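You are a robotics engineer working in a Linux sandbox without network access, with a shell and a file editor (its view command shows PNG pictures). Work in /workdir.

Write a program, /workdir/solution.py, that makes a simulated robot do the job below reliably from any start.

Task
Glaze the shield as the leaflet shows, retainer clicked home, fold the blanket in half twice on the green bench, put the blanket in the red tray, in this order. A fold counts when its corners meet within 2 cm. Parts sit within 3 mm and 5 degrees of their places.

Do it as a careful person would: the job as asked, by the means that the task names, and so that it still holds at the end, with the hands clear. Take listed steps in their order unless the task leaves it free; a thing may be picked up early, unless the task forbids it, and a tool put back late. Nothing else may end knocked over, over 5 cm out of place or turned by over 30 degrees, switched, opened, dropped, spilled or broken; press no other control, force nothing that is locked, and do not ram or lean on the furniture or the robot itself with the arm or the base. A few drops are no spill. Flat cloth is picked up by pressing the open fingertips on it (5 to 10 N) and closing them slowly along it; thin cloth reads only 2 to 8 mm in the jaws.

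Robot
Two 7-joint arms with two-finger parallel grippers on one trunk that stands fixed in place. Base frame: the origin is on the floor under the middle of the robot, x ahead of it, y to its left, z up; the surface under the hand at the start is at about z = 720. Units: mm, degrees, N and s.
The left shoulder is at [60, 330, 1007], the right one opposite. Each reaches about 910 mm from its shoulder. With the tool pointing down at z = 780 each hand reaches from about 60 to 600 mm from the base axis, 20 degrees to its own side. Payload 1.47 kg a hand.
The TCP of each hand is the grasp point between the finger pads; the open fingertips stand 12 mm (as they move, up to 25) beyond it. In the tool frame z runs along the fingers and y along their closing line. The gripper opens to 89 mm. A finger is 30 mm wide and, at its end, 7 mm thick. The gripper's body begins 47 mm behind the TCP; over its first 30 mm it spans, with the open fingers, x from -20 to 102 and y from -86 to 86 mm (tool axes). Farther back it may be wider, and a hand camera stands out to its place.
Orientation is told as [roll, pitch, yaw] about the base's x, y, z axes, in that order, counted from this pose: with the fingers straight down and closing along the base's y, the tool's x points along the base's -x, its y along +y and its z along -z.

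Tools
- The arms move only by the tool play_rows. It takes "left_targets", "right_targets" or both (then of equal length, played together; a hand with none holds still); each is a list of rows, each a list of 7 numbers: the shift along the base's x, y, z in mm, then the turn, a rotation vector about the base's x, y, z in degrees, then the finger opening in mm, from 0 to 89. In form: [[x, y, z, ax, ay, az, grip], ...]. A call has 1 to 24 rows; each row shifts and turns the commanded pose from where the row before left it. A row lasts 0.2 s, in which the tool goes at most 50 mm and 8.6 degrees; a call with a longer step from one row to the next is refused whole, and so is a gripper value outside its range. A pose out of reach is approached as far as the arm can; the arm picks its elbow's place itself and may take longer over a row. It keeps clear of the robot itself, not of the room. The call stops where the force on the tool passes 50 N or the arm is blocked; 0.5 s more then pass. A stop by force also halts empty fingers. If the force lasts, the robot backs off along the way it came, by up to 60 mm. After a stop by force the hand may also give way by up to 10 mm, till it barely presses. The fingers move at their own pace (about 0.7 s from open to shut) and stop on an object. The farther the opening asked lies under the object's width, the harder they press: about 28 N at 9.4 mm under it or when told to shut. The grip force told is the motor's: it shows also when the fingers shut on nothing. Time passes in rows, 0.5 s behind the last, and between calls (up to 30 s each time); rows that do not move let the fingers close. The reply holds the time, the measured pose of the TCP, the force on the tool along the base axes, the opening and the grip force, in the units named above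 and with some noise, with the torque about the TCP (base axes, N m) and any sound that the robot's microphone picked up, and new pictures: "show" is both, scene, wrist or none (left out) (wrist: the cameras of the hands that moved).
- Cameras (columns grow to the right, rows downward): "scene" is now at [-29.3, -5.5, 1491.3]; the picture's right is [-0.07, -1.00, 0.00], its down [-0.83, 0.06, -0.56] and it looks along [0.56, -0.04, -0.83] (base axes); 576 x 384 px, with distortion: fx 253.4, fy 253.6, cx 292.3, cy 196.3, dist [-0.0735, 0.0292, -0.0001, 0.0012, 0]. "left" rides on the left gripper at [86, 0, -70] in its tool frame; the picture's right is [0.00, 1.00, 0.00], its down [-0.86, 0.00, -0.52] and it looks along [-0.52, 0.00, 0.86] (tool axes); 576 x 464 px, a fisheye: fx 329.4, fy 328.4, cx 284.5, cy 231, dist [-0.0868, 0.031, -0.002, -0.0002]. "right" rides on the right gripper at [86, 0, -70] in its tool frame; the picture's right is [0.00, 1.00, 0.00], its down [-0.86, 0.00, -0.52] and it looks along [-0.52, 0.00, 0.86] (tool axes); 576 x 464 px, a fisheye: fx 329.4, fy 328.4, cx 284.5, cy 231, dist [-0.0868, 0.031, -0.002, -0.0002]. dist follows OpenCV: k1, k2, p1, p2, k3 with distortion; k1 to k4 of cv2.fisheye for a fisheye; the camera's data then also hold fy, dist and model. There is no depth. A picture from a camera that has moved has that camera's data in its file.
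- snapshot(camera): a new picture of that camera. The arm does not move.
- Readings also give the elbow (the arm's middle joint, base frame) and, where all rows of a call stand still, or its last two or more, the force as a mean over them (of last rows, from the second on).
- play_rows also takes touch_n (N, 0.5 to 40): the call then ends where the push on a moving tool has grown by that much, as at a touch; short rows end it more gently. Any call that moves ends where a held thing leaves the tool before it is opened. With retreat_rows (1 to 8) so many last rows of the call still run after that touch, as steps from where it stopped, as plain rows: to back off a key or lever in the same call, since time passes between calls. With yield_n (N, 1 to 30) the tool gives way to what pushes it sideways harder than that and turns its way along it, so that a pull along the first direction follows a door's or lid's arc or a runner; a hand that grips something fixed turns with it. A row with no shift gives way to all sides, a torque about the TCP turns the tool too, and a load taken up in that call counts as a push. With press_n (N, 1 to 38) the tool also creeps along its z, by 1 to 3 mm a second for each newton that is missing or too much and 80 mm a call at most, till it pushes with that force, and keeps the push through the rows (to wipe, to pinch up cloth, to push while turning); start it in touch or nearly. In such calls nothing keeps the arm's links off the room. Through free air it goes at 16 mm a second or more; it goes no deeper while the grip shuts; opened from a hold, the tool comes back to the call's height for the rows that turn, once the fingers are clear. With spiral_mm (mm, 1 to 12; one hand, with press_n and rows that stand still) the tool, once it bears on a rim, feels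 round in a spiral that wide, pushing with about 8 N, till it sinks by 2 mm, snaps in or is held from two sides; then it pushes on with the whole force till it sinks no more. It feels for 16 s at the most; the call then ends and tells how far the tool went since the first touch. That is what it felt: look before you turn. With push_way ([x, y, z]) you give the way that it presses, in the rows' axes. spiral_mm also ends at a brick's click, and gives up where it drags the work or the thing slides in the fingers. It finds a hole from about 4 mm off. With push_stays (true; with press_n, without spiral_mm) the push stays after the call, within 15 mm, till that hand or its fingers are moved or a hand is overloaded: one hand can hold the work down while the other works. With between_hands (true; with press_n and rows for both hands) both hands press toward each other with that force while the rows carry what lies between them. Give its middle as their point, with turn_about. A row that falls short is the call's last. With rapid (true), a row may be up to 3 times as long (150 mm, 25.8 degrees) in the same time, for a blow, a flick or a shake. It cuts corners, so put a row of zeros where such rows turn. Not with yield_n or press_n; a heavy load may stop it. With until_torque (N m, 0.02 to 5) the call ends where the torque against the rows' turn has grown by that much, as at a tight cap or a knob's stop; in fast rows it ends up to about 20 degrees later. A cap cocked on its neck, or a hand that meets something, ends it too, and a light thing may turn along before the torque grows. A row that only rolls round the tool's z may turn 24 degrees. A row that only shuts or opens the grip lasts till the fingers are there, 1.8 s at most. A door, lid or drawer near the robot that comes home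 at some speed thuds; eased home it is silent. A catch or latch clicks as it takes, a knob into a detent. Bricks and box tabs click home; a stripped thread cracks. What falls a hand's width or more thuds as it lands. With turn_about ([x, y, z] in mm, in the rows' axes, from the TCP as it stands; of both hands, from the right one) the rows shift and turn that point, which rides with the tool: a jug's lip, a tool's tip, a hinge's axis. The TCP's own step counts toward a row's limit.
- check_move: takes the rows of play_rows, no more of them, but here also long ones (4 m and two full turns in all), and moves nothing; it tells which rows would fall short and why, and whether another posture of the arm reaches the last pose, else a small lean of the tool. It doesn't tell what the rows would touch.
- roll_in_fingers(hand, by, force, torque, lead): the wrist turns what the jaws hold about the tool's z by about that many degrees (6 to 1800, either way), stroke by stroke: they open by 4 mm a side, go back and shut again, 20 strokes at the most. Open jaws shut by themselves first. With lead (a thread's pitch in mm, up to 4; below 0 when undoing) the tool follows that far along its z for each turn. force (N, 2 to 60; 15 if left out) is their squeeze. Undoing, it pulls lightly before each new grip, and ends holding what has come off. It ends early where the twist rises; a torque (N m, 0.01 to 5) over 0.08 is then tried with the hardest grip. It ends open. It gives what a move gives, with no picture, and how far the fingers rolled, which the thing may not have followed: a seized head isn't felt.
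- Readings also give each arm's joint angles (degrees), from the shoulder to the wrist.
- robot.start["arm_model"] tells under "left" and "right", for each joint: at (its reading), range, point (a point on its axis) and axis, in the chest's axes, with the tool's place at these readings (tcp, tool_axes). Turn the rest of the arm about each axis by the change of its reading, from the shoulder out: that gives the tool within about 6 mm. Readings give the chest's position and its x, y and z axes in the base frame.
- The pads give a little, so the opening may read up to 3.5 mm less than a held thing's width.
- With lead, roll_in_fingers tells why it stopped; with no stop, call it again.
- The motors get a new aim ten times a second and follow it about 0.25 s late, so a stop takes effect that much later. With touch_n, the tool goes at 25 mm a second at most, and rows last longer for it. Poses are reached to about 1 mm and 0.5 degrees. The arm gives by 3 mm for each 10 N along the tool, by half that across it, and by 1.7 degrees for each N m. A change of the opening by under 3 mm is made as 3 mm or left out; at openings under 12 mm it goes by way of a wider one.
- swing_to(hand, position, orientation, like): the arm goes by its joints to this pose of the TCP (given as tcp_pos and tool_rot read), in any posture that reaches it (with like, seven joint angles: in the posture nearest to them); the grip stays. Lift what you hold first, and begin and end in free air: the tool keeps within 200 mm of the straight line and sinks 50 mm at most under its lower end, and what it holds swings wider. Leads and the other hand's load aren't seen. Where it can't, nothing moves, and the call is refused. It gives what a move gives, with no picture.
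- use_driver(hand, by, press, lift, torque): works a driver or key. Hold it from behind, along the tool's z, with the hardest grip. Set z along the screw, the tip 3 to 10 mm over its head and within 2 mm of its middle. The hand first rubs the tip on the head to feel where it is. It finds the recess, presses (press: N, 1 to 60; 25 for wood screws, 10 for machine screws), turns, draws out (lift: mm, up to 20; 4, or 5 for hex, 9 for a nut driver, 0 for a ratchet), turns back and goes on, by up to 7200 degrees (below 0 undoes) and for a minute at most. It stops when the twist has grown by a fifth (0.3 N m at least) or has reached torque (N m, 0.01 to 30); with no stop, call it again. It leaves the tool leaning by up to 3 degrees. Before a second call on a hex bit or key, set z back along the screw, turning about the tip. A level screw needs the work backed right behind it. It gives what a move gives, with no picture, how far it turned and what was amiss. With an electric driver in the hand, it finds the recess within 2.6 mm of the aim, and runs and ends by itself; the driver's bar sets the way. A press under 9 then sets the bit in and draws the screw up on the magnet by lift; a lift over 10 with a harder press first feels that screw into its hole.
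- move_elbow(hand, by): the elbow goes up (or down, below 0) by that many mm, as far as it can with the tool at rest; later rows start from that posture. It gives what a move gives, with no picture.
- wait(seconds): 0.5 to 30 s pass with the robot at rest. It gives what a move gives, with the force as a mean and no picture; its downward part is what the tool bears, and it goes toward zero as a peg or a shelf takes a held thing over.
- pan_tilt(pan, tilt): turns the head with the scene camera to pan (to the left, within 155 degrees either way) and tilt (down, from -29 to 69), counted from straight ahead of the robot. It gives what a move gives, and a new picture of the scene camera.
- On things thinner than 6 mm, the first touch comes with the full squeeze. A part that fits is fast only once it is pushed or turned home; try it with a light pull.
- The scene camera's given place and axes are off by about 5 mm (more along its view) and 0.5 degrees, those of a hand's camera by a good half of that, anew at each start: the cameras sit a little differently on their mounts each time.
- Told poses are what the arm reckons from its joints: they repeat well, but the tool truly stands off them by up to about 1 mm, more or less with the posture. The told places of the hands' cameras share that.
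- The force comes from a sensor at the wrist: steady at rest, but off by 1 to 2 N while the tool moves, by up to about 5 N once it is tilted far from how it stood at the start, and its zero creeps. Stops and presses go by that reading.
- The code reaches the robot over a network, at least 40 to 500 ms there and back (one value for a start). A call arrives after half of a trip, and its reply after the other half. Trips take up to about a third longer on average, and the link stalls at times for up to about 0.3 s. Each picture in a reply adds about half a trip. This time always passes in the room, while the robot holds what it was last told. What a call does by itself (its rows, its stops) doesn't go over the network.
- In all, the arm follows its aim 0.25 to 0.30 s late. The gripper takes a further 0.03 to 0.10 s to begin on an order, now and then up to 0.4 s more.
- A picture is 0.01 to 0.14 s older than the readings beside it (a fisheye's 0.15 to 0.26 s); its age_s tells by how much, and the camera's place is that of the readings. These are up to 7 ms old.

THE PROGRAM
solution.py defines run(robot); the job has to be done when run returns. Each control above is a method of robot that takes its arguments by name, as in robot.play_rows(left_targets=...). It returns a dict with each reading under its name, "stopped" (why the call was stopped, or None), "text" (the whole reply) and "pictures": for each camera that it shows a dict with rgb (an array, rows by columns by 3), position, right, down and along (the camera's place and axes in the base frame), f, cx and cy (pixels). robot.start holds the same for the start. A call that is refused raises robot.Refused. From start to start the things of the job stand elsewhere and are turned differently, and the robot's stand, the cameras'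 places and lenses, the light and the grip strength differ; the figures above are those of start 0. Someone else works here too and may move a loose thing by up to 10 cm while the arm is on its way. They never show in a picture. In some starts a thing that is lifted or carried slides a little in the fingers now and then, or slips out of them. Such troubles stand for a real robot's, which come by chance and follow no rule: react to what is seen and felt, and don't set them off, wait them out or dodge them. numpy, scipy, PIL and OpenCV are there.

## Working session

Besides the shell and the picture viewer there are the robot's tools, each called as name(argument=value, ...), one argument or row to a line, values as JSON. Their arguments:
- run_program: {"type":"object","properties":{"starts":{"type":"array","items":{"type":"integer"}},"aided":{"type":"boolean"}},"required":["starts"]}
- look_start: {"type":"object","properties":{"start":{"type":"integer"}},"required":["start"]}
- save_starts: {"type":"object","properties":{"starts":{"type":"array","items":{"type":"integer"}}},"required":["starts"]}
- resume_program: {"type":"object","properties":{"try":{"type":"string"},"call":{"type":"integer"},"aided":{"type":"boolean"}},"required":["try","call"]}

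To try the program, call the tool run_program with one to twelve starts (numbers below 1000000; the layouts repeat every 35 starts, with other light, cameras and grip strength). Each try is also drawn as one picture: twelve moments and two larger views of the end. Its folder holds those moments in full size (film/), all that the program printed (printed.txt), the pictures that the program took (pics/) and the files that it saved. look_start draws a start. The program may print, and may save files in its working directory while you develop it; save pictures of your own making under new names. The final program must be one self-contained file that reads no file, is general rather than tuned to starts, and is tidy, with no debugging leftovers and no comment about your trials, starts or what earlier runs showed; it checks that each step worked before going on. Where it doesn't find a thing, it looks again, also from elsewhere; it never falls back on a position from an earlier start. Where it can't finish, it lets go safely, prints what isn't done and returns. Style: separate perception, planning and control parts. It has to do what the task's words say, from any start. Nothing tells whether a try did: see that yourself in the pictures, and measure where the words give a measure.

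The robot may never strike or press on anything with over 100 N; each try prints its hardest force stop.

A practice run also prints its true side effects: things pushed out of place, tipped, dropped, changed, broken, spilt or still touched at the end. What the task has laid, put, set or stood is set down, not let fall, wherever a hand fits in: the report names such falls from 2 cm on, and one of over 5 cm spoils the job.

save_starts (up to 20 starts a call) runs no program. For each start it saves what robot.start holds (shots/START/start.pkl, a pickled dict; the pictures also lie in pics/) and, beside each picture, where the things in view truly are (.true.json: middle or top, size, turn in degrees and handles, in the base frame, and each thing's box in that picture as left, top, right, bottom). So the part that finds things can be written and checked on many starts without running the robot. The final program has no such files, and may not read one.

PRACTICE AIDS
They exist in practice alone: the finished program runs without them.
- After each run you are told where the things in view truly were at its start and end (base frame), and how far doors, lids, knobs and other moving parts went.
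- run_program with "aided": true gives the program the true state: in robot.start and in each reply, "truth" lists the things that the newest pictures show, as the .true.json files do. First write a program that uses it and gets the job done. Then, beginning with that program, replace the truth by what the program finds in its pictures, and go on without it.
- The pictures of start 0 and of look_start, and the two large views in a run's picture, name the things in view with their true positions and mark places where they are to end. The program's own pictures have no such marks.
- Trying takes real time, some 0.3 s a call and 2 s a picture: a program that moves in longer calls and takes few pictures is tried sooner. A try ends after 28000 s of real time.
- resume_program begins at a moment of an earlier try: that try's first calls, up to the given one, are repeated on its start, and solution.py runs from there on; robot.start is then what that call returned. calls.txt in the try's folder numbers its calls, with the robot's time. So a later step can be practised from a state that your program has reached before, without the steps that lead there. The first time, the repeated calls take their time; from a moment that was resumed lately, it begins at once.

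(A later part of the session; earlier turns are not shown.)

```bash
cd /workdir; cat src/a_head.py src/d_outline.py src/g_clplan.py
```

```text
import copy
import itertools
from collections import namedtuple

import cv2
import numpy as np
from scipy import ndimage, optimize
from scipy.spatial.transform import Rotation

BENCH_Z = 720.0
HANDS = ("left", "right")
SIDE = {"left": 1, "right": -1}
OTHER = {"left": "right", "right": "left"}


class Trouble(Exception):
    """A step that did not work and cannot be put right."""


def note(*words):
    pass


# ---------------------------------------------------------------- geometry

def unit(v):
    v = np.asarray(v, float)
    return v / max(np.linalg.norm(v), 1e-9)


def heading(v):
    return float(np.degrees(np.arctan2(v[1], v[0])))


def towards(degrees):
    return np.array([np.cos(np.radians(degrees)), np.sin(np.radians(degrees))])


def across(v):
    return np.array([-v[1], v[0]])


def wrap(angle, period=360.0):
    return (angle + period / 2) % period - period / 2


def at(xy, z):
    return np.array([xy[0], xy[1], z], float)


def turn(rotvec):
    return Rotation.from_rotvec(rotvec, degrees=True).as_matrix()


TOOL_DOWN = np.diag([-1.0, 1.0, -1.0])


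class Pose(namedtuple("Pose", "p yaw lean")):
    """A TCP place, the turn about the fingers (not wrapped) and the fingers' lean from straight down."""

    def __new__(cls, p, yaw, lean=(0.0, 0.0)):
        return super().__new__(cls, np.array(p, float), float(yaw), np.array(lean, float))

    @classmethod
    def of(cls, p, axes, near_yaw):
        lean = unit(axes[:2, 2]) * np.degrees(np.arccos(np.clip(-axes[2, 2], -1, 1)))
        yaw = heading((turn([-lean[1], lean[0], 0]) @ axes @ TOOL_DOWN)[:, 0])
        return cls(p, near_yaw + wrap(yaw - near_yaw), lean)

    @property
    def axes(self):
        return turn([self.lean[1], -self.lean[0], 0]) @ turn([0, 0, self.yaw]) @ TOOL_DOWN

    def shifted(self, dx=0.0, dy=0.0, dz=0.0):
        return Pose(self.p + [dx, dy, dz], self.yaw, self.lean)

    def with_z(self, z):
        return Pose(at(self.p, z), self.yaw, self.lean)

    def blend(self, other, share):
        return Pose(*(a + (b - a) * share for a, b in zip(self, other)))



class Box(namedtuple("Box", "centre axes size")):
    """A rigid part: its middle, its axes as columns (along, across, up) and its measures."""

    @classmethod
    def level(cls, centre, yaw, size):
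        return cls(np.array(centre, float), turn([0, 0, yaw]), np.array(size, float))

    @property
    def yaw(self):
        return heading(self.axes[:, 0])

    @property
    def tilt(self):
        return float(np.degrees(np.arccos(np.clip(self.axes[2, 2], -1, 1))))

    def point(self, local):
        return self.centre + np.asarray(local, float) @ self.axes.T

    def local(self, point):
        return (np.asarray(point, float) - self.centre) @ self.axes

    def changed(self, change):
        """Shifted (mm) and turned (degrees) along its own axes."""
        return Box(self.point(change[:3]), self.axes @ turn(change[3:]), self.size)

    def facing(self, yaw):
        """The same box, its long axis counted the way that lies nearer to this yaw."""
        return self if abs(wrap(self.yaw - yaw)) <= 90 else self.changed([0, 0, 0, 0, 0, 180])


Vertex = namedtuple("Vertex", "xy inward angle blunt runs index")
Grip = namedtuple("Grip", "xy inward kind")
End = namedtuple("End", "corners sides cuts")
Patch = namedtuple("Patch", "centre axis size fill")
TRAY_HALF = 135.0
TRAY_RIM_Z = BENCH_Z + 35


class Layout(namedtuple("Layout", "front left tray")):
    """The bench's front edge, and the things and the tray that bound the free strip of bench on either side."""

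    @property
    def right(self):
        return self.tray.centre[1] + TRAY_HALF * np.abs(self.tray.axis).sum()

    @property
    def middle(self):
        return (np.clip(self.left, self.right + 400, self.right + 500) + self.right) / 2

    def place(self, depth, aside=0.0):
        return np.array([self.front + depth, self.middle + aside])

    def outside_tray(self, xy):
        """How far a place lies outside the tray's walls; below zero within them."""
        beyond = np.abs(np.array([self.tray.axis, across(self.tray.axis)]) @ (xy - self.tray.centre)) - TRAY_HALF
        return np.linalg.norm(np.maximum(beyond, 0)) + min(beyond.max(), 0)

    def room(self, xy):
        return min(self.outside_tray(xy), self.left + 10 - xy[1])


def enclose(grid, mask):
    """The smallest rectangle round a mask: its middle, its longer axis, its measures and how full it is."""
    centre, size, angle = cv2.minAreaRect(grid.xy[mask].astype(np.float32))
    size = np.array(size) + grid.step
    return Patch(np.array(centre), towards(angle + 90 * (size[1] > size[0])), np.sort(size)[::-1],
                 mask.sum() * grid.step ** 2 / size.prod())


def find_tray(view, z):
    grid = Grid(view.origin[:2] + (150, 0), (400, 700), 3.0)
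    red = largest_blob(opened(colour_classes(view.top(grid, z))["red"], 1))
    return grid, red if red.sum() * grid.step ** 2 > 9000 else None


def find_layout(view):
    grid, tray = find_tray(view, BENCH_Z)
    classes = colour_classes(view.top(grid, BENCH_Z))
    bench = opened(classes["bench"], 2)
    columns = np.flatnonzero(bench.sum(0) > 30)
    first = bench.argmax(0)[columns]
    shown = view.top(grid, BENCH_Z).max(-1)[np.maximum(first - 6, 0), columns] > 12
    if tray is None or shown.sum() < 40:
        return None
    front, right = np.percentile(grid.xy[first[shown], 0, 0], 30), np.percentile(grid.xy[tray][:, 1], 99.5)
    near = (grid.xy[..., 0] > front + 15) & (grid.xy[..., 0] < front + 420) & (grid.xy[..., 1] > right + 200)
    blanket = ndimage.binary_dilation(largest_blob(opened(classes["cloth"], 1)), disc(5))
    others = grid.xy[opened(classes["cloth"] | classes["mat"], 1) & near & ~blanket][:, 1]
    left = np.percentile(others, 1) if len(others) > 60 else right + 480
    left = np.clip(left, right + 380, right + 600)
    return Layout(front, left, enclose(*find_tray(view, TRAY_RIM_Z)))


class Outline:
    """The blanket's outline on the bench, with its corners and straight edges."""

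    SPACING = 2.0

    def __init__(self, view, grid, layout, z=BENCH_Z + 2):
        self.grid, self.top = grid, view.top(grid, z)
        classes = colour_classes(self.top)
        x, y = np.moveaxis(grid.xy, -1, 0)
        lens_stand = (y > layout.left) & (x < layout.front + 150)
        self.mask = ndimage.binary_fill_holes(largest_blob(opened(classes["cloth"] & ~lens_stand, 2.0 / grid.step)))
        self.area = self.mask.sum() * grid.step ** 2
        self.rim, self.seen, self.vertices = np.zeros((0, 2)), np.zeros(0, bool), []
        if self.area > 300:
            self.centre = grid.xy[self.mask].mean(0)
            self._trace(classes["bench"] | classes["red"] | classes["mat"] | (x < layout.front))
            self._find_vertices()

    def _trace(self, ground):
        contours = cv2.findContours(self.mask.astype(np.uint8), cv2.RETR_EXTERNAL, cv2.CHAIN_APPROX_NONE)[0]
        rim = ndimage.gaussian_filter1d(self.grid.place(max(contours, key=len)[:, 0, ::-1]), 1.0, axis=0, mode="wrap")
        if cv2.contourArea(rim.astype(np.float32), oriented=True) < 0:
            rim = rim[::-1]
        closed = np.vstack([rim, rim[:1]])
        length = np.r_[0, np.cumsum(np.linalg.norm(np.diff(closed, axis=0), axis=1))]
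        marks = np.arange(0, length[-1], self.SPACING)
        self.rim = np.column_stack([np.interp(marks, length, closed[:, k]) for k in (0, 1)])
        gap = ndimage.distance_transform_edt(~ndimage.binary_opening(ground)) * self.grid.step
        self.seen = ndimage.map_coordinates(gap, self.grid.cell(self.rim).T, order=1) < 9

    def stretch(self, index, first, last):
        """Rim points from `first` to `last` mm beyond the rim point `index`."""
        steps = np.linspace(first, last, int(abs(last - first) / self.SPACING) + 1) / self.SPACING
        return self.rim[(index + np.round(steps).astype(int)) % len(self.rim)]

    def run(self, index, way, slack=7.0):
        """How far the rim goes on straight from a rim point."""
        points = self.stretch(index, 0, way * min(420, len(self.rim) * self.SPACING / 2)) - self.rim[index]
        for count in range(8, len(points), 2):
            bow = np.abs(points[:count] @ across(unit(points[count]))).max()
            if bow > slack or not self.seen[(index + way * count) % len(self.rim)]:
                break
        return float(np.linalg.norm(points[min(count, len(points) - 1) - 2]))

    def _find_vertices(self):
        back, ahead = (np.roll(self.rim, way * 11, 0) - self.rim for way in (1, -1))
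        bend = wrap(np.degrees(np.arctan2(ahead[:, 1], ahead[:, 0]) - np.arctan2(-back[:, 1], -back[:, 0])))
        peaks = (bend == ndimage.maximum_filter1d(bend, 25, mode="wrap")) & (bend > 28)
        for index in np.flatnonzero(peaks & (ndimage.uniform_filter1d(self.seen * 1.0, 17, mode="wrap") > 0.8)):
            lines = [fit_line(self.stretch(index, way * 8, way * 44)) for way in (-1, 1)]
            angle = (heading(lines[0][1]) - heading(lines[1][1])) % 360
            meet = cross_lines(*lines) if 30 < angle < 150 else self.rim[index]
            blunt = float(np.linalg.norm(meet - self.rim[index]))
            self.vertices.append(Vertex(meet if blunt < 5 else self.rim[index],
                                        towards(heading(lines[1][1]) + angle / 2), angle, blunt,
                                        (self.run(index, -1), self.run(index, 1)), index))

    @property
    def found(self):
        return self.area > 8000

    @property
    def patch(self):
        return enclose(self.grid, self.mask)

    def edge_grip(self, index, kind="edge"):
        middle, way = fit_line(self.stretch(index, -26, 26))
        return Grip(middle, across(way), kind)

    def grip_near(self, grip, scope=50.0):
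        """The same place on the rim as this outline shows it, or None."""
        if grip.kind == "corner":
            near = [v for v in self.vertices
                    if np.linalg.norm(v.xy - grip.xy) < scope and v.inward @ grip.inward > 0.6 and v.angle < 150]
            if near:
                best = min(near, key=lambda v: np.linalg.norm(v.xy - grip.xy) + 0.5 * v.angle)
                return Grip(best.xy, best.inward, "corner")
        for index in np.argsort(np.linalg.norm(self.rim - grip.xy, axis=1)):
            if np.linalg.norm(self.rim[index] - grip.xy) > scope:
                break
            if self.seen[index] and self.edge_grip(index).inward @ grip.inward > 0.5:
                return self.edge_grip(index, "side" if grip.kind == "side" else "edge")
        return None

    def cut_at(self, corner):
        """How far the rim stays from the point where the edges beside this corner would meet."""
        index = np.linalg.norm(self.rim - corner, axis=1).argmin()
        meet = cross_lines(*(fit_line(self.stretch(index, way * 40, way * 100)) for way in (-1, 1)))
        return np.linalg.norm(self.rim - meet, axis=1).min()

    def end(self, way):
        """The straight edge that faces this way: where it meets the sides, how they run, what the corners lack."""
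        def outermost(angle):
            depth = self.rim @ towards(angle)
            return np.flatnonzero(self.seen & (depth > np.percentile(depth, 96) - 7))

        if not self.found:
            return None
        angle = max(way + np.arange(-36, 37), key=lambda angle: len(outermost(angle)))
        on_edge = outermost(angle)
        if len(on_edge) * self.SPACING < 150:
            return None
        along = self.rim[on_edge] @ across(towards(angle))
        edge, found = fit_line(self.rim[on_edge[np.argsort(along)]]), []
        for index, step in ((on_edge[along.argmin()], -1), (on_edge[along.argmax()], 1)):
            beyond = self.stretch(index, 0, 400 * step)
            depth = np.maximum.accumulate((edge[0] - beyond) @ across(-edge[1]))
            points = beyond[(depth > 62) & (depth < 170)]
            if len(points) < 30:
                return None
            side = fit_line(points)
            if np.abs((points - side[0]) @ across(side[1])).max() > 7 or abs(side[1] @ edge[1]) > 0.3:
                return None
            corner = cross_lines(edge, side)
            found.append((corner, side[1], np.linalg.norm(self.rim - corner, axis=1).min()))
        found.sort(key=lambda entry: -entry[0][1])
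        return End(*(dict(zip(HANDS, column)) for column in zip(*found)))


def fit_line(points):
    """A point of the best line, and its direction from the first point to the last."""
    middle = points.mean(0)
    way = np.linalg.svd(points - middle, full_matrices=False)[2][0]
    return middle, way if way @ (points[-1] - points[0]) >= 0 else -way


def cross_lines(first, second):
    (p, u), (q, v) = first, second
    return p + u * ((q - p) @ across(v)) / (u @ across(v))



BLANKET = 391.0
PINCH_OPENING = 45.0
PINCH_DEPTHS = {"corner": 32.0, "edge": 32.0, "side": 16.0}
HANG_YAWS = {"left": 90.0, "right": -90.0}
FREE_DEPTH = 430.0
ONE_PLY = 2.95
HEM = 56.0
UNFIT = 200.0
TRAIL_LEAN = 35.0
LEDGE_LEAN = 38.0
OVERHANG = 26.0
WIDE = 80.0


def closing_yaw(hand, grip, near):
    """A side is pinched along its edge, a corner or a heap's edge across it."""
    return workable_yaw(hand, grip.xy, heading(grip.inward) + 90 * (grip.kind != "side"), near, room=165)


def pinch_pose(hand, grip, yaw, deeper=0.0, opening=PINCH_OPENING):
    """The open fingertips on the cloth. Far out the tool leans, but only about its closing line."""
    place = grip.xy + (PINCH_DEPTHS[grip.kind] + deeper) * grip.inward
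    way = towards(yaw) * np.sign(towards(yaw) @ towards(bearing(hand, place)))
    pose = reaching(hand, at(place, BENCH_Z), yaw, way=way, opening=opening)
    lean = np.linalg.norm(pose.lean)
    return pose.shifted(*(way * min(2 * lean, 10)), FINGER_HALF * np.sin(np.radians(lean)))


def finger_room(pose, layout):
    """How far the open fingers stay from the tray and from the things on the left."""
    tips = pose.p + tip_reach(PINCH_OPENING) * pose.axes[:, 2]
    return min(layout.room((tips + pose.axes[:, :2] @ (x, y))[:2]) for x in (-15, 15) for y in (-30, 30))


def grip_cost(hand, grip, layout):
    """How awkward this grip is for this hand; from UNFIT on it is not to be tried."""
    pose = pinch_pose(hand, grip, closing_yaw(hand, grip, 0))
    off_bench = max(0, layout.front + 2 - grip.xy[0]) + max(0, pose.p[0] + 70 - layout.front - FREE_DEPTH)
    lean, room = np.linalg.norm(pose.lean), finger_room(pose, layout)
    return 4 * lean + 4 * max(0, 20 - room) + 10 * off_bench + 5 * UNFIT * (lean > 30 or room < 5)


def choose_neighbour(hand, outline, layout, other):
    """The trailing corner that shares an edge with the corner in the other hand."""
    options = [(0.2 * min(sum(v.runs), 400) - abs(v.angle - 90) - 3 * v.blunt - 0.3 * (v.xy[0] - layout.front)
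                - grip_cost(hand, Grip(v.xy, v.inward, "corner"), layout), Grip(v.xy, v.inward, "corner"))
               for v in outline.vertices
               if 170 < np.linalg.norm(v.xy - other[:2]) < BLANKET + 12 and v.xy[0] < other[0] - 90 and v.angle < 130]
    return max(options, key=lambda option: option[0])[1] if options else None


def edge_beside(outline, corner, other, distance):
    """A grip this far from a corner, on the edge that leads away from the other hand."""
    index = np.linalg.norm(outline.rim - corner.xy, axis=1).argmin()
    grips = [outline.edge_grip(index + way * int(distance / outline.SPACING), "side") for way in (-1, 1)]
    return max(grips, key=lambda grip: np.linalg.norm(grip.xy - other[:2]))


def tip_grips(outline):
    """Places to take a heap by, with their worth: the sharper the better."""
    for vertex in outline.vertices:
        yield 150 - max(vertex.angle, 75) - 2 * min(vertex.blunt, 15), Grip(vertex.xy, vertex.inward, "corner")
    for index in np.flatnonzero(outline.seen)[::15]:
        yield -70, outline.edge_grip(index)


def choose_tip(outline, layout, dice):
    options = [(worth + dice() - grip_cost(hand, grip, layout) + 0.05 * SIDE[hand] * (grip.xy - outline.centre)[1],
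                hand, grip) for worth, grip in tip_grips(outline) for hand in HANDS]
    return max(options, key=lambda option: option[0])[1:] if options else None


def choose_far_tip(hand, outline, layout, other):
    options = [(0.3 * worth + np.linalg.norm(grip.xy - other[:2]) - grip_cost(hand, grip, layout), grip)
               for worth, grip in tip_grips(outline) if np.linalg.norm(grip.xy - other[:2]) > 200]
    return max(options, key=lambda option: option[0])[1] if options else None


def width_of(end):
    return 0.0 if end is None else float(np.linalg.norm(end.corners["left"] - end.corners["right"]))


def inward_of(end, hand):
    """The way along the end from this hand's corner to the other one."""
    return unit(end.corners[OTHER[hand]] - end.corners[hand])


def side_grips(end, distance):
    """Grips on both side edges, this far from the end."""
    return {hand: Grip(end.corners[hand] + distance * end.sides[hand], -SIDE[hand] * across(end.sides[hand]), "side")
            for hand in HANDS}


def hem_grip(end):
    """The grip on the middle of this end, and the hand for it."""
    middle = (end.corners["left"] + end.corners["right"]) / 2
    return "left" if middle[1] > 0 else "right", Grip(middle, unit(end.sides["left"] + end.sides["right"]), "side")


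def is_whole(end):
    """Whether this end has about the blanket's width."""
    return abs(width_of(end) - BLANKET) < 18


def hindered(grips, layout):
    return [hand for hand, grip in grips.items() if grip_cost(hand, grip, layout) >= UNFIT]


def middle_grips(outline):
    """The middles of both sides, if the blanket lies open with all four corners out."""
    near, far = outline.end(180), outline.end(0)
    if near is None or far is None:
        return None
    lengths = [width_of(near), width_of(far), *(np.linalg.norm(far.corners[h] - near.corners[h]) for h in HANDS)]
    note("square", np.array(lengths), np.array([*near.cuts.values(), *far.cuts.values()]))
    if np.abs(np.array(lengths) - BLANKET).max() > 15 or max(*near.cuts.values(), *far.cuts.values()) > 12.5:
        return None
    return {hand: grip._replace(xy=(near.corners[hand] + far.corners[hand]) / 2 - 2 * near.sides[hand])
            for hand, grip in side_grips(near, BLANKET / 2).items()}


def needs_sweep(end):
    """The hands whose corners of this end do not lie out flat."""
    return [hand for hand in HANDS if is_whole(end) and end.cuts[hand] > 9]


def sweep_path(hand, end):
    """A stroke along the diagonal, just clear of the flat cloth, that ends by pressing the corner down."""
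    corner, inward = end.corners[hand], unit(end.sides[hand] + inward_of(end, hand))
    yaw = workable_yaw(hand, corner, heading(inward) + 90, HANG_YAWS[hand])
    lean = reaching(hand, at(corner, BENCH_Z), yaw).lean
    low = BENCH_Z + FINGER_HALF * np.sin(np.radians(np.linalg.norm(lean)))
    return [reaching(hand, at(corner + inside * inward, low + height), yaw, lean)
            for inside, height in ((72, 75), (68, 8), (14, 8), (14, 1))]


def pair_poses(centre, height, span, yaws, inward=0.0, angle=90.0):
    """Both hands' poses with their fingertips `span` apart and leaning towards each other."""
    return {hand: reaching(hand, at(centre + SIDE[hand] * towards(angle) * span / 2, BENCH_Z + height), yaws[hand],
                           -SIDE[hand] * towards(angle) * inward) for hand in HANDS}


def tandem_poses(centre, height, span, angle=0.0, opening=0.0, lean=0.0):
    """The left hand beyond the right one, the cameras turned away from each other, the fingers closing sideways."""
    return {hand: reaching(hand, at(centre + SIDE[hand] * towards(angle) * span / 2, BENCH_Z + height),
                           90 + 90 * SIDE[hand] + angle, (0, lean * (hand == "right")), np.array([0, -SIDE[hand]]), opening)
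            for hand in HANDS}


def ledge_pose(place, height, opening):
    """The right hand leaning at the bench's front edge, the tip of its lower finger at this place and height."""
    jaw = np.array([np.cos(np.radians(LEDGE_LEAN)), 0, np.sin(np.radians(LEDGE_LEAN))])
    return reaching("right", at(place, BENCH_Z + height) + opening / 2 * jaw, -90, (LEDGE_LEAN, 0), opening=opening)


def lifting_path(place):
    """Poses that raise the packet by its near edge till it hangs."""
    return [reaching("right", at(place + (depth, 0), BENCH_Z + height), -90, (lean, 0))
            for depth, height, lean in ((5, 60, 35), (50, 135, 25), (115, 205, 8))]


def towing_path(tray):
    """Poses that draw the hanging packet over the tray's right rim and lay it down inside."""
    angle = wrap(heading(tray.axis), 90)
    way = towards(angle - 90)
    return [reaching("right", at(tray.centre + ahead * way, BENCH_Z + height), angle - 180, lean * way)
            for ahead, height, lean in ((0, 255, 0), (185, 250, 0), (190, 200, 0), (120, 187, 8), (40, 140, 18),
                                        (-40, 65, 24), (-70, 26, 28), (-74, 15, 28))]


def folded_patch(outline, length, slack):
    """The outline's rectangle, if it is that of the blanket folded neatly to this length and half its width."""
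    if not outline.found:
        return None
    patch = outline.patch
    note("patch", patch.size, "%.3f" % patch.fill)
    excess = np.abs(patch.size - (1.02 * length + 6, BLANKET / 2 + 10)) / (0.6 + 0.8 * length / BLANKET, 1)
    return patch if excess.max() < slack and patch.fill > 0.985 - 0.0055 * slack else None
```

```bash
cd /workdir; cat src/f_reach.py src/h_hands.py src/k_main.py src/dev.py src/x_a.py src/x_20.py; cat src/b_cam.py
```

```text
# ---------------------------------------------------------------- planning

def shoulder(hand):
    return np.array([60.0, 330.0 * SIDE[hand], 1007.0])


def bearing(hand, p):
    return heading(np.asarray(p[:2]) - shoulder(hand)[:2])


def within_reach(hand, pose):
    """Whether the wrist stays near enough to the shoulder to leave the elbow some bend."""
    way = pose.axes[:, 2]
    out = pose.p - 247 * way - shoulder(hand)
    return np.hypot(out @ way, np.linalg.norm(np.cross(out, way)) - 76) < 636


def tip_reach(opening):
    """How far the fingertips stand beyond the TCP."""
    return float(np.interp(opening, [0, 15, 30, 50, 70, 89], [24.3, 24.8, 24.7, 22.6, 18.6, 12.0]))


def reaching(hand, tips, yaw, lean=(0.0, 0.0), way=None, opening=0.0):
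    """The pose with the fingertips at this place, leaning along `way` as much more as the arm's reach asks."""
    way = towards(bearing(hand, tips)) if way is None else way
    for extra in range(0, 62, 2):
        pose = Pose(tips, yaw, np.array(lean) + extra * way)
        pose = pose.shifted(*(-tip_reach(opening) * pose.axes[:, 2]))
        if within_reach(hand, pose):
            break
    return pose


def middle_yaw(hand, p):
    """The yaw at which the last joint stands in the middle of its range."""
    return bearing(hand, p) + 180 * SIDE[hand]


def workable_yaw(hand, p, yaw, near, period=180.0, room=155.0):
    """Of the yaws that grip alike, the nearest one that the last joint can reach."""
    middle = middle_yaw(hand, p)
    options = middle + wrap(yaw - middle, period) + period * np.arange(-2, 3)
    return float(min(options, key=lambda v: abs(v - near) + 100 * max(0, abs(v - middle) - room)))


def looking_at(hand, target, height, yaw, aside=0.0, slant=0.4):
    """The pose, `height` above a point, from which the hand's camera sees it well clear of the fingers."""
    place = target[:2] + towards(yaw) * (86 - slant * (height + 70)) + towards(yaw + 90) * aside
    return reaching(hand, at(place, target[2] + height - tip_reach(0)), yaw)


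# ----------------------------------------------------------------- control

class Hands:
    """Moves the arms by absolute poses and keeps the newest readings."""

    def __init__(self, robot):
        self.robot, self.reply = robot, robot.start
        self.grip = {hand: float(np.clip(self.width(hand), 0, 89)) for hand in HANDS}
        self.mounts, self.sounds = {}, []

    def width(self, hand):
        return float(self.reply[hand + "_grip_width"])

    def force(self, hand):
        return np.array(self.reply[hand + "_force"], float)

    def pose(self, hand):
        p = np.array(self.reply[hand + "_tcp_pos"], float)
        axes = Rotation.from_euler("xyz", self.reply[hand + "_tool_rot"], degrees=True).as_matrix() @ TOOL_DOWN
        return Pose.of(p, axes, middle_yaw(hand, p) + SIDE[hand] * self.reply[hand + "_joint angles"][6])

    def play(self, rows, **options):
        self.reply = self.robot.play_rows(**{hand + "_targets": [[float(v) for v in row] for row in rows[hand]]
                                             for hand in rows}, **options)
        for hand in rows:
            self.grip[hand] = float(rows[hand][-1][6])
        if self.reply.get("heard"):
            self.sounds.append(str(self.reply["heard"]))
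        return self.reply["stopped"]

    def follow(self, ways, step=45.0, twist=8.4, grips=None, rest=0, show=None, **options):
        """Takes the hands together through their lists of poses; returns why it stopped, if it did."""
        grips = {**self.grip, **(grips or {})}
        now = {hand: self.pose(hand) for hand in ways}
        rows = {hand: [] for hand in ways}
        for goals in zip(*ways.values()):
            goals = dict(zip(ways, goals))
            count = int(np.ceil(max(max(np.linalg.norm(goals[h].p - now[h].p) / step,
                                        np.hypot(goals[h].yaw - now[h].yaw,
                                                 np.linalg.norm(goals[h].lean - now[h].lean)) / twist,
                                        0.5) for h in ways)))
            while True:
                leg = {h: self._rows(now[h], goals[h], count, grips[h]) for h in ways}
                if max(np.linalg.norm(row[3:6]) for h in ways for row in leg[h]) <= twist + 0.1:
                    break
                count += 1
            for hand in ways:
                rows[hand] += leg[hand]
            now = goals
        for hand in ways:
            rows[hand] += [[0] * 6 + [grips[hand]]] * rest
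        for first in range(0, len(rows[hand]), 24):
            if show and first + 24 >= len(rows[hand]):
                options["show"] = show
            stopped = self.play({h: rows[h][first:first + 24] for h in ways}, **options)
            if stopped:
                return stopped
        return None

    @staticmethod
    def _rows(start, goal, count, grip):
        poses = [start.blend(goal, k / count) for k in range(count + 1)]
        return [[*(b.p - a.p), *Rotation.from_matrix(b.axes @ a.axes.T).as_rotvec(degrees=True), grip]
                for a, b in zip(poses, poses[1:])]

    def go(self, hand, *poses, grip=None, **options):
        return self.follow({hand: poses}, grips=None if grip is None else {hand: grip}, **options)

    def hurry(self, hand, *poses, **options):
        """A quicker move for an empty hand in free air."""
        return self.go(hand, *poses, step=75.0, twist=20.0, rapid=True, **options)

    def swing(self, hand, pose):
        """Goes to a pose with the elbow up and the last joint on the side that the pose's yaw asks for."""
        like = [-SIDE[hand] * bearing(hand, pose.p), 10, 0, 110, 0, 60,
                SIDE[hand] * (pose.yaw - middle_yaw(hand, pose.p))]
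        angles = Rotation.from_matrix(pose.axes @ TOOL_DOWN).as_euler("xyz", degrees=True)
        self.reply = self.robot.swing_to(hand=hand, position=[float(v) for v in pose.p],
                                         orientation=[float(v) for v in angles], like=[float(v) for v in like])

    def lift_elbow(self, hand):
        """The tool's small errors depend on the posture, so fine work is always done with the elbow at its highest."""
        self.reply = self.robot.move_elbow(hand=hand, by=300)

    def travel(self, hand, pose, grip=None, look=False):
        """A long move of an empty hand, which also brings an elbow that has wandered back up."""
        if abs(self.reply[hand + "_joint angles"][2]) > 35:
            try:
                self.swing(hand, pose)
            except self.robot.Refused:
                pass
        return self.look_from(hand, pose, grip=grip) if look else self.hurry(hand, pose, grip=grip)

    def tips(self, hand):
        pose = self.pose(hand)
        return pose.p + tip_reach(self.width(hand)) * pose.axes[:, 2]

    def set_grip(self, grips, rate=100.0, rest=1, **options):
        count = int(np.ceil(max(abs(grips[h] - self.grip[h]) for h in grips) / rate)) or 1
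        return self.play({h: [[0] * 6 + [g] for g in [*np.linspace(self.grip[h], grips[h], count + 1)[1:]]
                              + [grips[h]] * rest] for h in grips}, **options)

    def shut_along(self, hand, poses):
        """Shuts the fingers by way of these openings, the hand at the pose given for each."""
        steps = list(poses.items())
        rows = [self._rows(a, b, 1, width)[0] for (_, a), (width, b) in zip(steps, steps[1:])]
        return self.play({hand: rows + [[0] * 7] * 3})

    def rest(self, hand, rows=2, **options):
        return self.play({hand: [[0] * 6 + [self.grip[hand]]] * rows}, **options)

    def view(self, hand):
        """The picture of the hand's camera, placed by the tool's pose and the camera's mount."""
        if hand not in self.reply.get("pictures", {}):
            self.rest(hand, show="wrist")
        view, pose = View(self.reply["pictures"][hand]), self.pose(hand)
        offset, axes = self.mounts.setdefault(hand, ((view.origin - pose.p) @ pose.axes, view.axes @ pose.axes))
        view.origin, view.axes = pose.p + pose.axes @ offset, axes @ pose.axes.T
        return view

    def remount(self, hand, change):
        offset, axes = self.mounts[hand]
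        self.mounts[hand] = offset + change[:3] @ axes, turn(change[3:]) @ axes

    def look_from(self, hand, *poses, grip=None):
        """Takes an empty hand there and looks."""
        self.hurry(hand, *poses, grip=grip, rest=3, show="wrist")
        return self.view(hand)


def raise_hands(hands):
    """Brings both hands high above their own sides, the elbows up."""
    for hand, pose in (("right", Pose([380, -400, 1100], -90)), ("left", Pose([440, 420, 1080], 180))):
        try:
            hands.swing(hand, pose)
        except hands.robot.Refused:
            hands.hurry(hand, pose)


def let_go_safely(hands):
    """Sets down whatever a hand still holds and lifts both hands clear."""
    for hand in HANDS:
        if hands.width(hand) > hands.grip[hand] + 0.9:
            hands.go(hand, hands.pose(hand).with_z(BENCH_Z + 26), step=10, touch_n=4)
            hands.set_grip({hand: min(max(hands.width(hand) + 10, PINCH_OPENING), 89)}, rate=10)
        pose = hands.pose(hand)
        hands.go(hand, pose.with_z(max(pose.p[2], BENCH_Z + 220)), step=25)


def run(robot):
    hands = Hands(robot)
    steps = [("glazing the shield", Glazier(hands).glaze),
             ("folding the blanket and laying it in the tray", Folder(hands).fold_and_stow)]
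    for index, (_, step) in enumerate(steps):
        try:
            raise_hands(hands)
            step()
        except (Trouble, robot.Refused) as trouble:
            print(f"Not done: {'; '.join(name for name, _ in steps[index:])} ({trouble})")
            break
    else:
        print("The shield is glazed and the folded blanket lies in the tray.")
    let_go_safely(hands)

# ---- development aids
import os, time, traceback, pickle
np.set_printoptions(precision=1, suppress=True, linewidth=220)
T0 = time.time()
try: START = int(os.getcwd().split('start')[-1].split('_')[0])
except Exception: START = -1
def note(*a):
    with open('log.txt', 'a') as f: print(*[('%.2f' % v if isinstance(v, (float, np.floating)) else v) for v in a], file=f)
class Spy:
    def __init__(s, robot): s._r = robot; s.start = robot.start; s.Refused = robot.Refused; s.n = 0; s.truth = robot.start.get('truth', []); s.t = robot.start['time_s']; s.seen = {}; s.keep(s.truth); s.nv = 0
    def keep(s, tr):
        for n in {t['name'] for t in tr}: s.seen[n] = [t for t in tr if t['name'] == n]
    def __getattr__(s, name):
        def call(**k):
            t0 = time.time(); r = getattr(s._r, name)(**k); s.n += 1
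            if 'truth' in r: s.truth = r['truth']; s.keep(s.truth)
            hs = [h for h in HANDS if h + '_targets' in k or k.get('hand') == h]
            line = '#%d %s %s t=%s w=%.0f(+%.0f)' % (s.n, name, {a: b for a, b in k.items() if not a.endswith('targets') and a not in ('position', 'orientation', 'like')}, r.get('time_s'), time.time() - T0, time.time() - t0)
            for h in hs:
                if h + '_tcp_pos' in r:
                    line += '\n    %s n=%d p%s r%s F%s w%s/%s q%s' % (h[0], len(k.get(h + '_targets', [])), r[h + '_tcp_pos'], r[h + '_tool_rot'], r[h + '_force'], r[h + '_grip_width'], r[h + '_gripper_force'], np.round(r[h + '_joint angles']).astype(int))
            if r.get('stopped'): line += '\n    STOP ' + r['stopped'][:200]
            extra = [l for l in r.get('text', '').split('\n') if l and not l.startswith(('left_', 'right_', 'chest', 'head', 'time_s', 'left joints', 'right joints', 'stopped'))]
            if extra: line += '\n    TEXT ' + ' | '.join(extra)[:400]
            for t in r.get('truth', []):
                if t['name'] == 'blanket' and getattr(s, 'cl', None) != t['own_corners']:
                    s.cl = t['own_corners']; line += '\n    cloth %s %s %s' % (np.array(t['own_corners']).astype(int).tolist(), t['lies_open'], t['top_z'])
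            with open('calls.log', 'a') as f: print(line, file=f)
            for c, p in r.get('pictures', {}).items():
                s.nv += 1
                d = {a: (np.asarray(b).tolist()) for a, b in p.items() if a != 'rgb'}
                d['truth'] = r.get('truth'); d['reading'] = {a: b for a, b in r.items() if a.startswith(('left_', 'right_'))}
                os.makedirs('v', exist_ok=True)
                import json; json.dump(d, open('v/%03d_%s.json' % (s.n, c), 'w')); cv2.imwrite('v/%03d_%s.png' % (s.n, c), np.asarray(p['rgb'])[..., ::-1])
            return r
        return call
    def get(s, name): return s.seen.get(name, [])
    def corners(s): return np.array(s.get('blanket')[0]['own_corners'])
    def shield(s):
        t = s.get('blanket tray')[0]['top']; return np.array([t[0] + 96, t[1] + 725.])
def guarded(fn):
    def run(robot):
        try: fn(Spy(robot))
        except BaseException: note('CRASH', traceback.format_exc())
    return run

def parts(robot): return [(u['name'][:6], u['centre'], u['yaw'], u['tilt']) for n in ('cover lens', 'filter lens', 'lens retainer', 'hand shield') for u in robot.get(n)]
def draw(o, marks=(), truth=()):
    im = o.top.astype(np.uint8)[::-1, ::-1, ::-1].copy(); H, W = im.shape[:2]
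    def px(p): c = o.grid.cell(p); return (int(W - 1 - c[1] + .5), int(H - 1 - c[0] + .5))
    for p, s in zip(o.rim, o.seen):
        if not s: cv2.circle(im, px(p), 0, (0, 0, 255), 1)
    for m in marks: cv2.circle(im, px(m), 6, (255, 0, 255), 2)
    for k, m in enumerate(truth): cv2.putText(im, str(k), (px(m)[0] - 4, px(m)[1] + 4), 0, 0.45, (0, 255, 255), 1)
    for w in (0, 180):
        e = o.end(w) if o.area > 8000 else None
        for h in (HANDS if e else ()): cv2.drawMarker(im, px(e.corners[h]), (0, 255, 0), cv2.MARKER_CROSS, 12, 1)
    for v in o.vertices:
        cv2.line(im, px(v.xy), px(v.xy + v.inward * 15), (255, 255, 0), 1)
        q = px(v.xy); cv2.putText(im, '%d/%d %d %d' % (v.angle, v.blunt, *v.runs), (min(max(q[0] - 40, 0), im.shape[1] - 110), max(q[1] - 8, 10)), 0, 0.38, (255, 255, 255), 1)
    return im
def gaps(c):
    c = np.array(c)[:, :2]; return [int(np.linalg.norm(c[a] - c[b])) for a, b in ((0, 1), (1, 2), (2, 3), (3, 0), (0, 2), (1, 3))]
class DevFolder(Folder):
    LIMIT = 1e9
    def spy(s, what, o=None, grips=()):
        r = s.hands.robot
        if what == 'turn':
            if time.time() - T0 > s.LIMIT: raise Trouble('time')
            return
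        if what in ('placed', 'gripped', 'creased'): s.hands.play({h: [[0] * 6 + [s.hands.grip[h]]] for h in HANDS}, show='wrist')
        try: c = r.corners()
        except Exception: c = np.zeros((0, 3))
        note('##', what, 'call', r.n, 't', s.hands.reply['time_s'], 'w', int(time.time() - T0), c.astype(int).tolist(), gaps(c) if len(c) else '', *([s.hands.tips(h).round() for h in HANDS] if what in ('placed', 'lifted') else [o.patch.size, round(o.patch.fill, 2)] if what == 'survey' and o.area > 300 else []))
        if what == 'survey':
            os.makedirs('o', exist_ok=True); cv2.imwrite('o/%03d.png' % r.n, draw(o, [g.xy for g in grips], c))
def begin(robot):
    H = Hands(robot); note('S', robot.shield())
    H.swing('right', Pose([380, -400, 1100], -90)); H.swing('left', Pose([480, 330, 1100], 180))
    return H
def glazing(robot, H, G=None):
    G = G or Glazier(H)
    try: G.glaze()
    finally:
        G.look_at(G.pocket.centre, 100, 90); note('END', parts(robot), H.reply['time_s'])
def clear_retainer(robot, H):
    t = robot.get('lens retainer')[0]; c = np.array(t['centre']); y = workable_yaw('left', c, t['yaw'], 180); S = robot.shield()
    H.hurry('left', Pose(at(c, 830), y), grip=75); H.go('left', Pose(at(c, 748), y)); H.set_grip({'left': 38})
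    g = S + (-280, 190); H.go('left', Pose(at(c, 830), y), Pose(at(g, 830), 180), Pose(at(g, 750), 180)); H.set_grip({'left': 65}); H.hurry('left', Pose(at(g, 950), 180))

_run, _glaze = run, Glazier.glaze
def _glz(self):
    try: _glaze(self)
    finally: note('GLAZED', parts(self.hands.robot), self.hands.reply['time_s'], 'w', int(time.time() - T0))
Glazier.glaze = _glz
_Folder = Folder
Folder = DevFolder
DevFolder.LIMIT = 4800
def experiment(robot):
    note('S', robot.shield()); _run(robot); note('FINISHED', int(time.time() - T0))
run = guarded(experiment)

# -------------------------------------------------------------- perception

class Grid:
    """A level window on the bench, as a picture whose rows run along `ahead` and columns to its left."""

    def __init__(self, centre, half, step, yaw=0.0):
        self.centre, self.step = np.array(centre[:2], float), step
        self.axes = np.array([towards(yaw), towards(yaw + 90)])
        self.shape = tuple(2 * int(round(h / step)) + 1 for h in np.broadcast_to(half, 2))
        self.middle = (np.array(self.shape) - 1) / 2
        self.xy = self.place(np.moveaxis(np.indices(self.shape), 0, -1))

    def place(self, cell):
        return self.centre + ((np.asarray(cell, float) - self.middle) * self.step) @ self.axes

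    def cell(self, xy):
        return (np.asarray(xy, float)[..., :2] - self.centre) @ self.axes.T / self.step + self.middle

    def points(self, z):
        return np.dstack([self.xy, np.full(self.shape, float(z))])


class View:
    """One picture with its camera model."""

    def __init__(self, picture):
        self.rgb = np.asarray(picture["rgb"], np.float32)
        self.origin = np.array(picture["position"], float)
        u, _, vt = np.linalg.svd(np.array([picture["right"], picture["down"], picture["along"]], float))
        self.axes = u @ vt
        self.focal = np.array([picture["f"], picture.get("fy", picture["f"])], float)
        self.centre = np.array([picture["cx"], picture["cy"]], float)
        self.dist = np.array(picture.get("dist", np.zeros(5)), float)
        self.fisheye = picture.get("model") == "fisheye"

    def remounted(self, mount):
        """The same picture from a camera shifted (mm) and turned (degrees) along its own axes."""
        other = copy.copy(self)
        other.origin, other.axes = self.origin + mount[:3] @ self.axes, turn(mount[3:]) @ self.axes
        return other

    def project(self, points):
        x, y, z = np.moveaxis((np.asarray(points, float) - self.origin) @ self.axes.T, -1, 0)
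        k = self.dist
        if self.fisheye:
            r = np.hypot(x, y) + 1e-9
            t = np.minimum(np.arctan2(r, z), 1.5)
            gain = t * (1 + t ** 2 * (k[0] + t ** 2 * (k[1] + t ** 2 * (k[2] + t ** 2 * k[3])))) / r
            flat = x * gain, y * gain
        else:
            x, y = (np.clip(v / np.maximum(z, 1e-3), -2, 2) for v in (x, y))
            r2 = x * x + y * y
            gain = 1 + r2 * (k[0] + r2 * (k[1] + r2 * k[4]))
            flat = (x * gain + 2 * k[2] * x * y + k[3] * (r2 + 2 * x * x),
                    y * gain + 2 * k[3] * x * y + k[2] * (r2 + 2 * y * y))
        return np.stack(flat, -1) * self.focal + self.centre

    def sample(self, points, image=None):
        """The picture's values at a 2-d array of points; zero outside the picture."""
        uv = self.project(points).astype(np.float32)
        return cv2.remap(self.rgb if image is None else image, uv[..., 0], uv[..., 1], cv2.INTER_LINEAR)

    def top(self, grid, z, image=None):
        return self.sample(grid.points(z), image)


def hues(rgb, blur=0.8):
    """Log ratios of red to green and of green to blue, and the brightness."""
    soft = cv2.GaussianBlur(rgb, (0, 0), blur) + 3.0
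    logs = np.log(soft)
    return logs[..., 0] - logs[..., 1], logs[..., 1] - logs[..., 2], soft.max(-1)


def colour_classes(rgb):
    """Masks of the bench's, the blanket's, the tray's, the mat's and the retainer's colours."""
    rg, gb, bright = hues(rgb)
    lit = bright > 22
    green = lit & (rg < 0.02) & (gb > 0.14) & (gb < 0.6)
    if green.sum() > 0.03 * green.size:
        rg = rg - np.clip(np.median(rg[green]) + 0.13, -0.1, 0.1)
        gb = gb - np.clip(np.median(gb[green]) - 0.31, -0.1, 0.1)
        lit = bright > np.where(rg > 0.2, 0.55, 0.35) * np.median(bright[green])
    yellow = lit & (gb > 0.75) & (rg < 0.42) & (gb > 0.45 + 2.2 * rg)
    red = lit & (rg > 0.75) & (gb < 0.62 * rg)
    mat = lit & (rg > 0.36) & (rg <= 0.75) & (gb < 0.62 * rg)
    cloth = lit & (rg > 0.2) & (rg + gb > 0.56) & ~yellow & ~red & ~mat
    bench = lit & (rg <= 0.2) & (gb - rg > 0.22) & (gb < 0.75)
    return dict(bench=bench, cloth=cloth, red=red, mat=mat, yellow=yellow)


def disc(radius):
    size = 2 * int(round(radius)) + 1
    return cv2.getStructuringElement(cv2.MORPH_ELLIPSE, (size, size))


def opened(mask, radius):
    return cv2.morphologyEx(mask.astype(np.uint8), cv2.MORPH_OPEN, disc(radius)) > 0


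def largest_blob(mask):
    labels, count = ndimage.label(mask)
    if not count:
        return mask
    return labels == 1 + np.argmax(np.bincount(labels.ravel())[1:])
```

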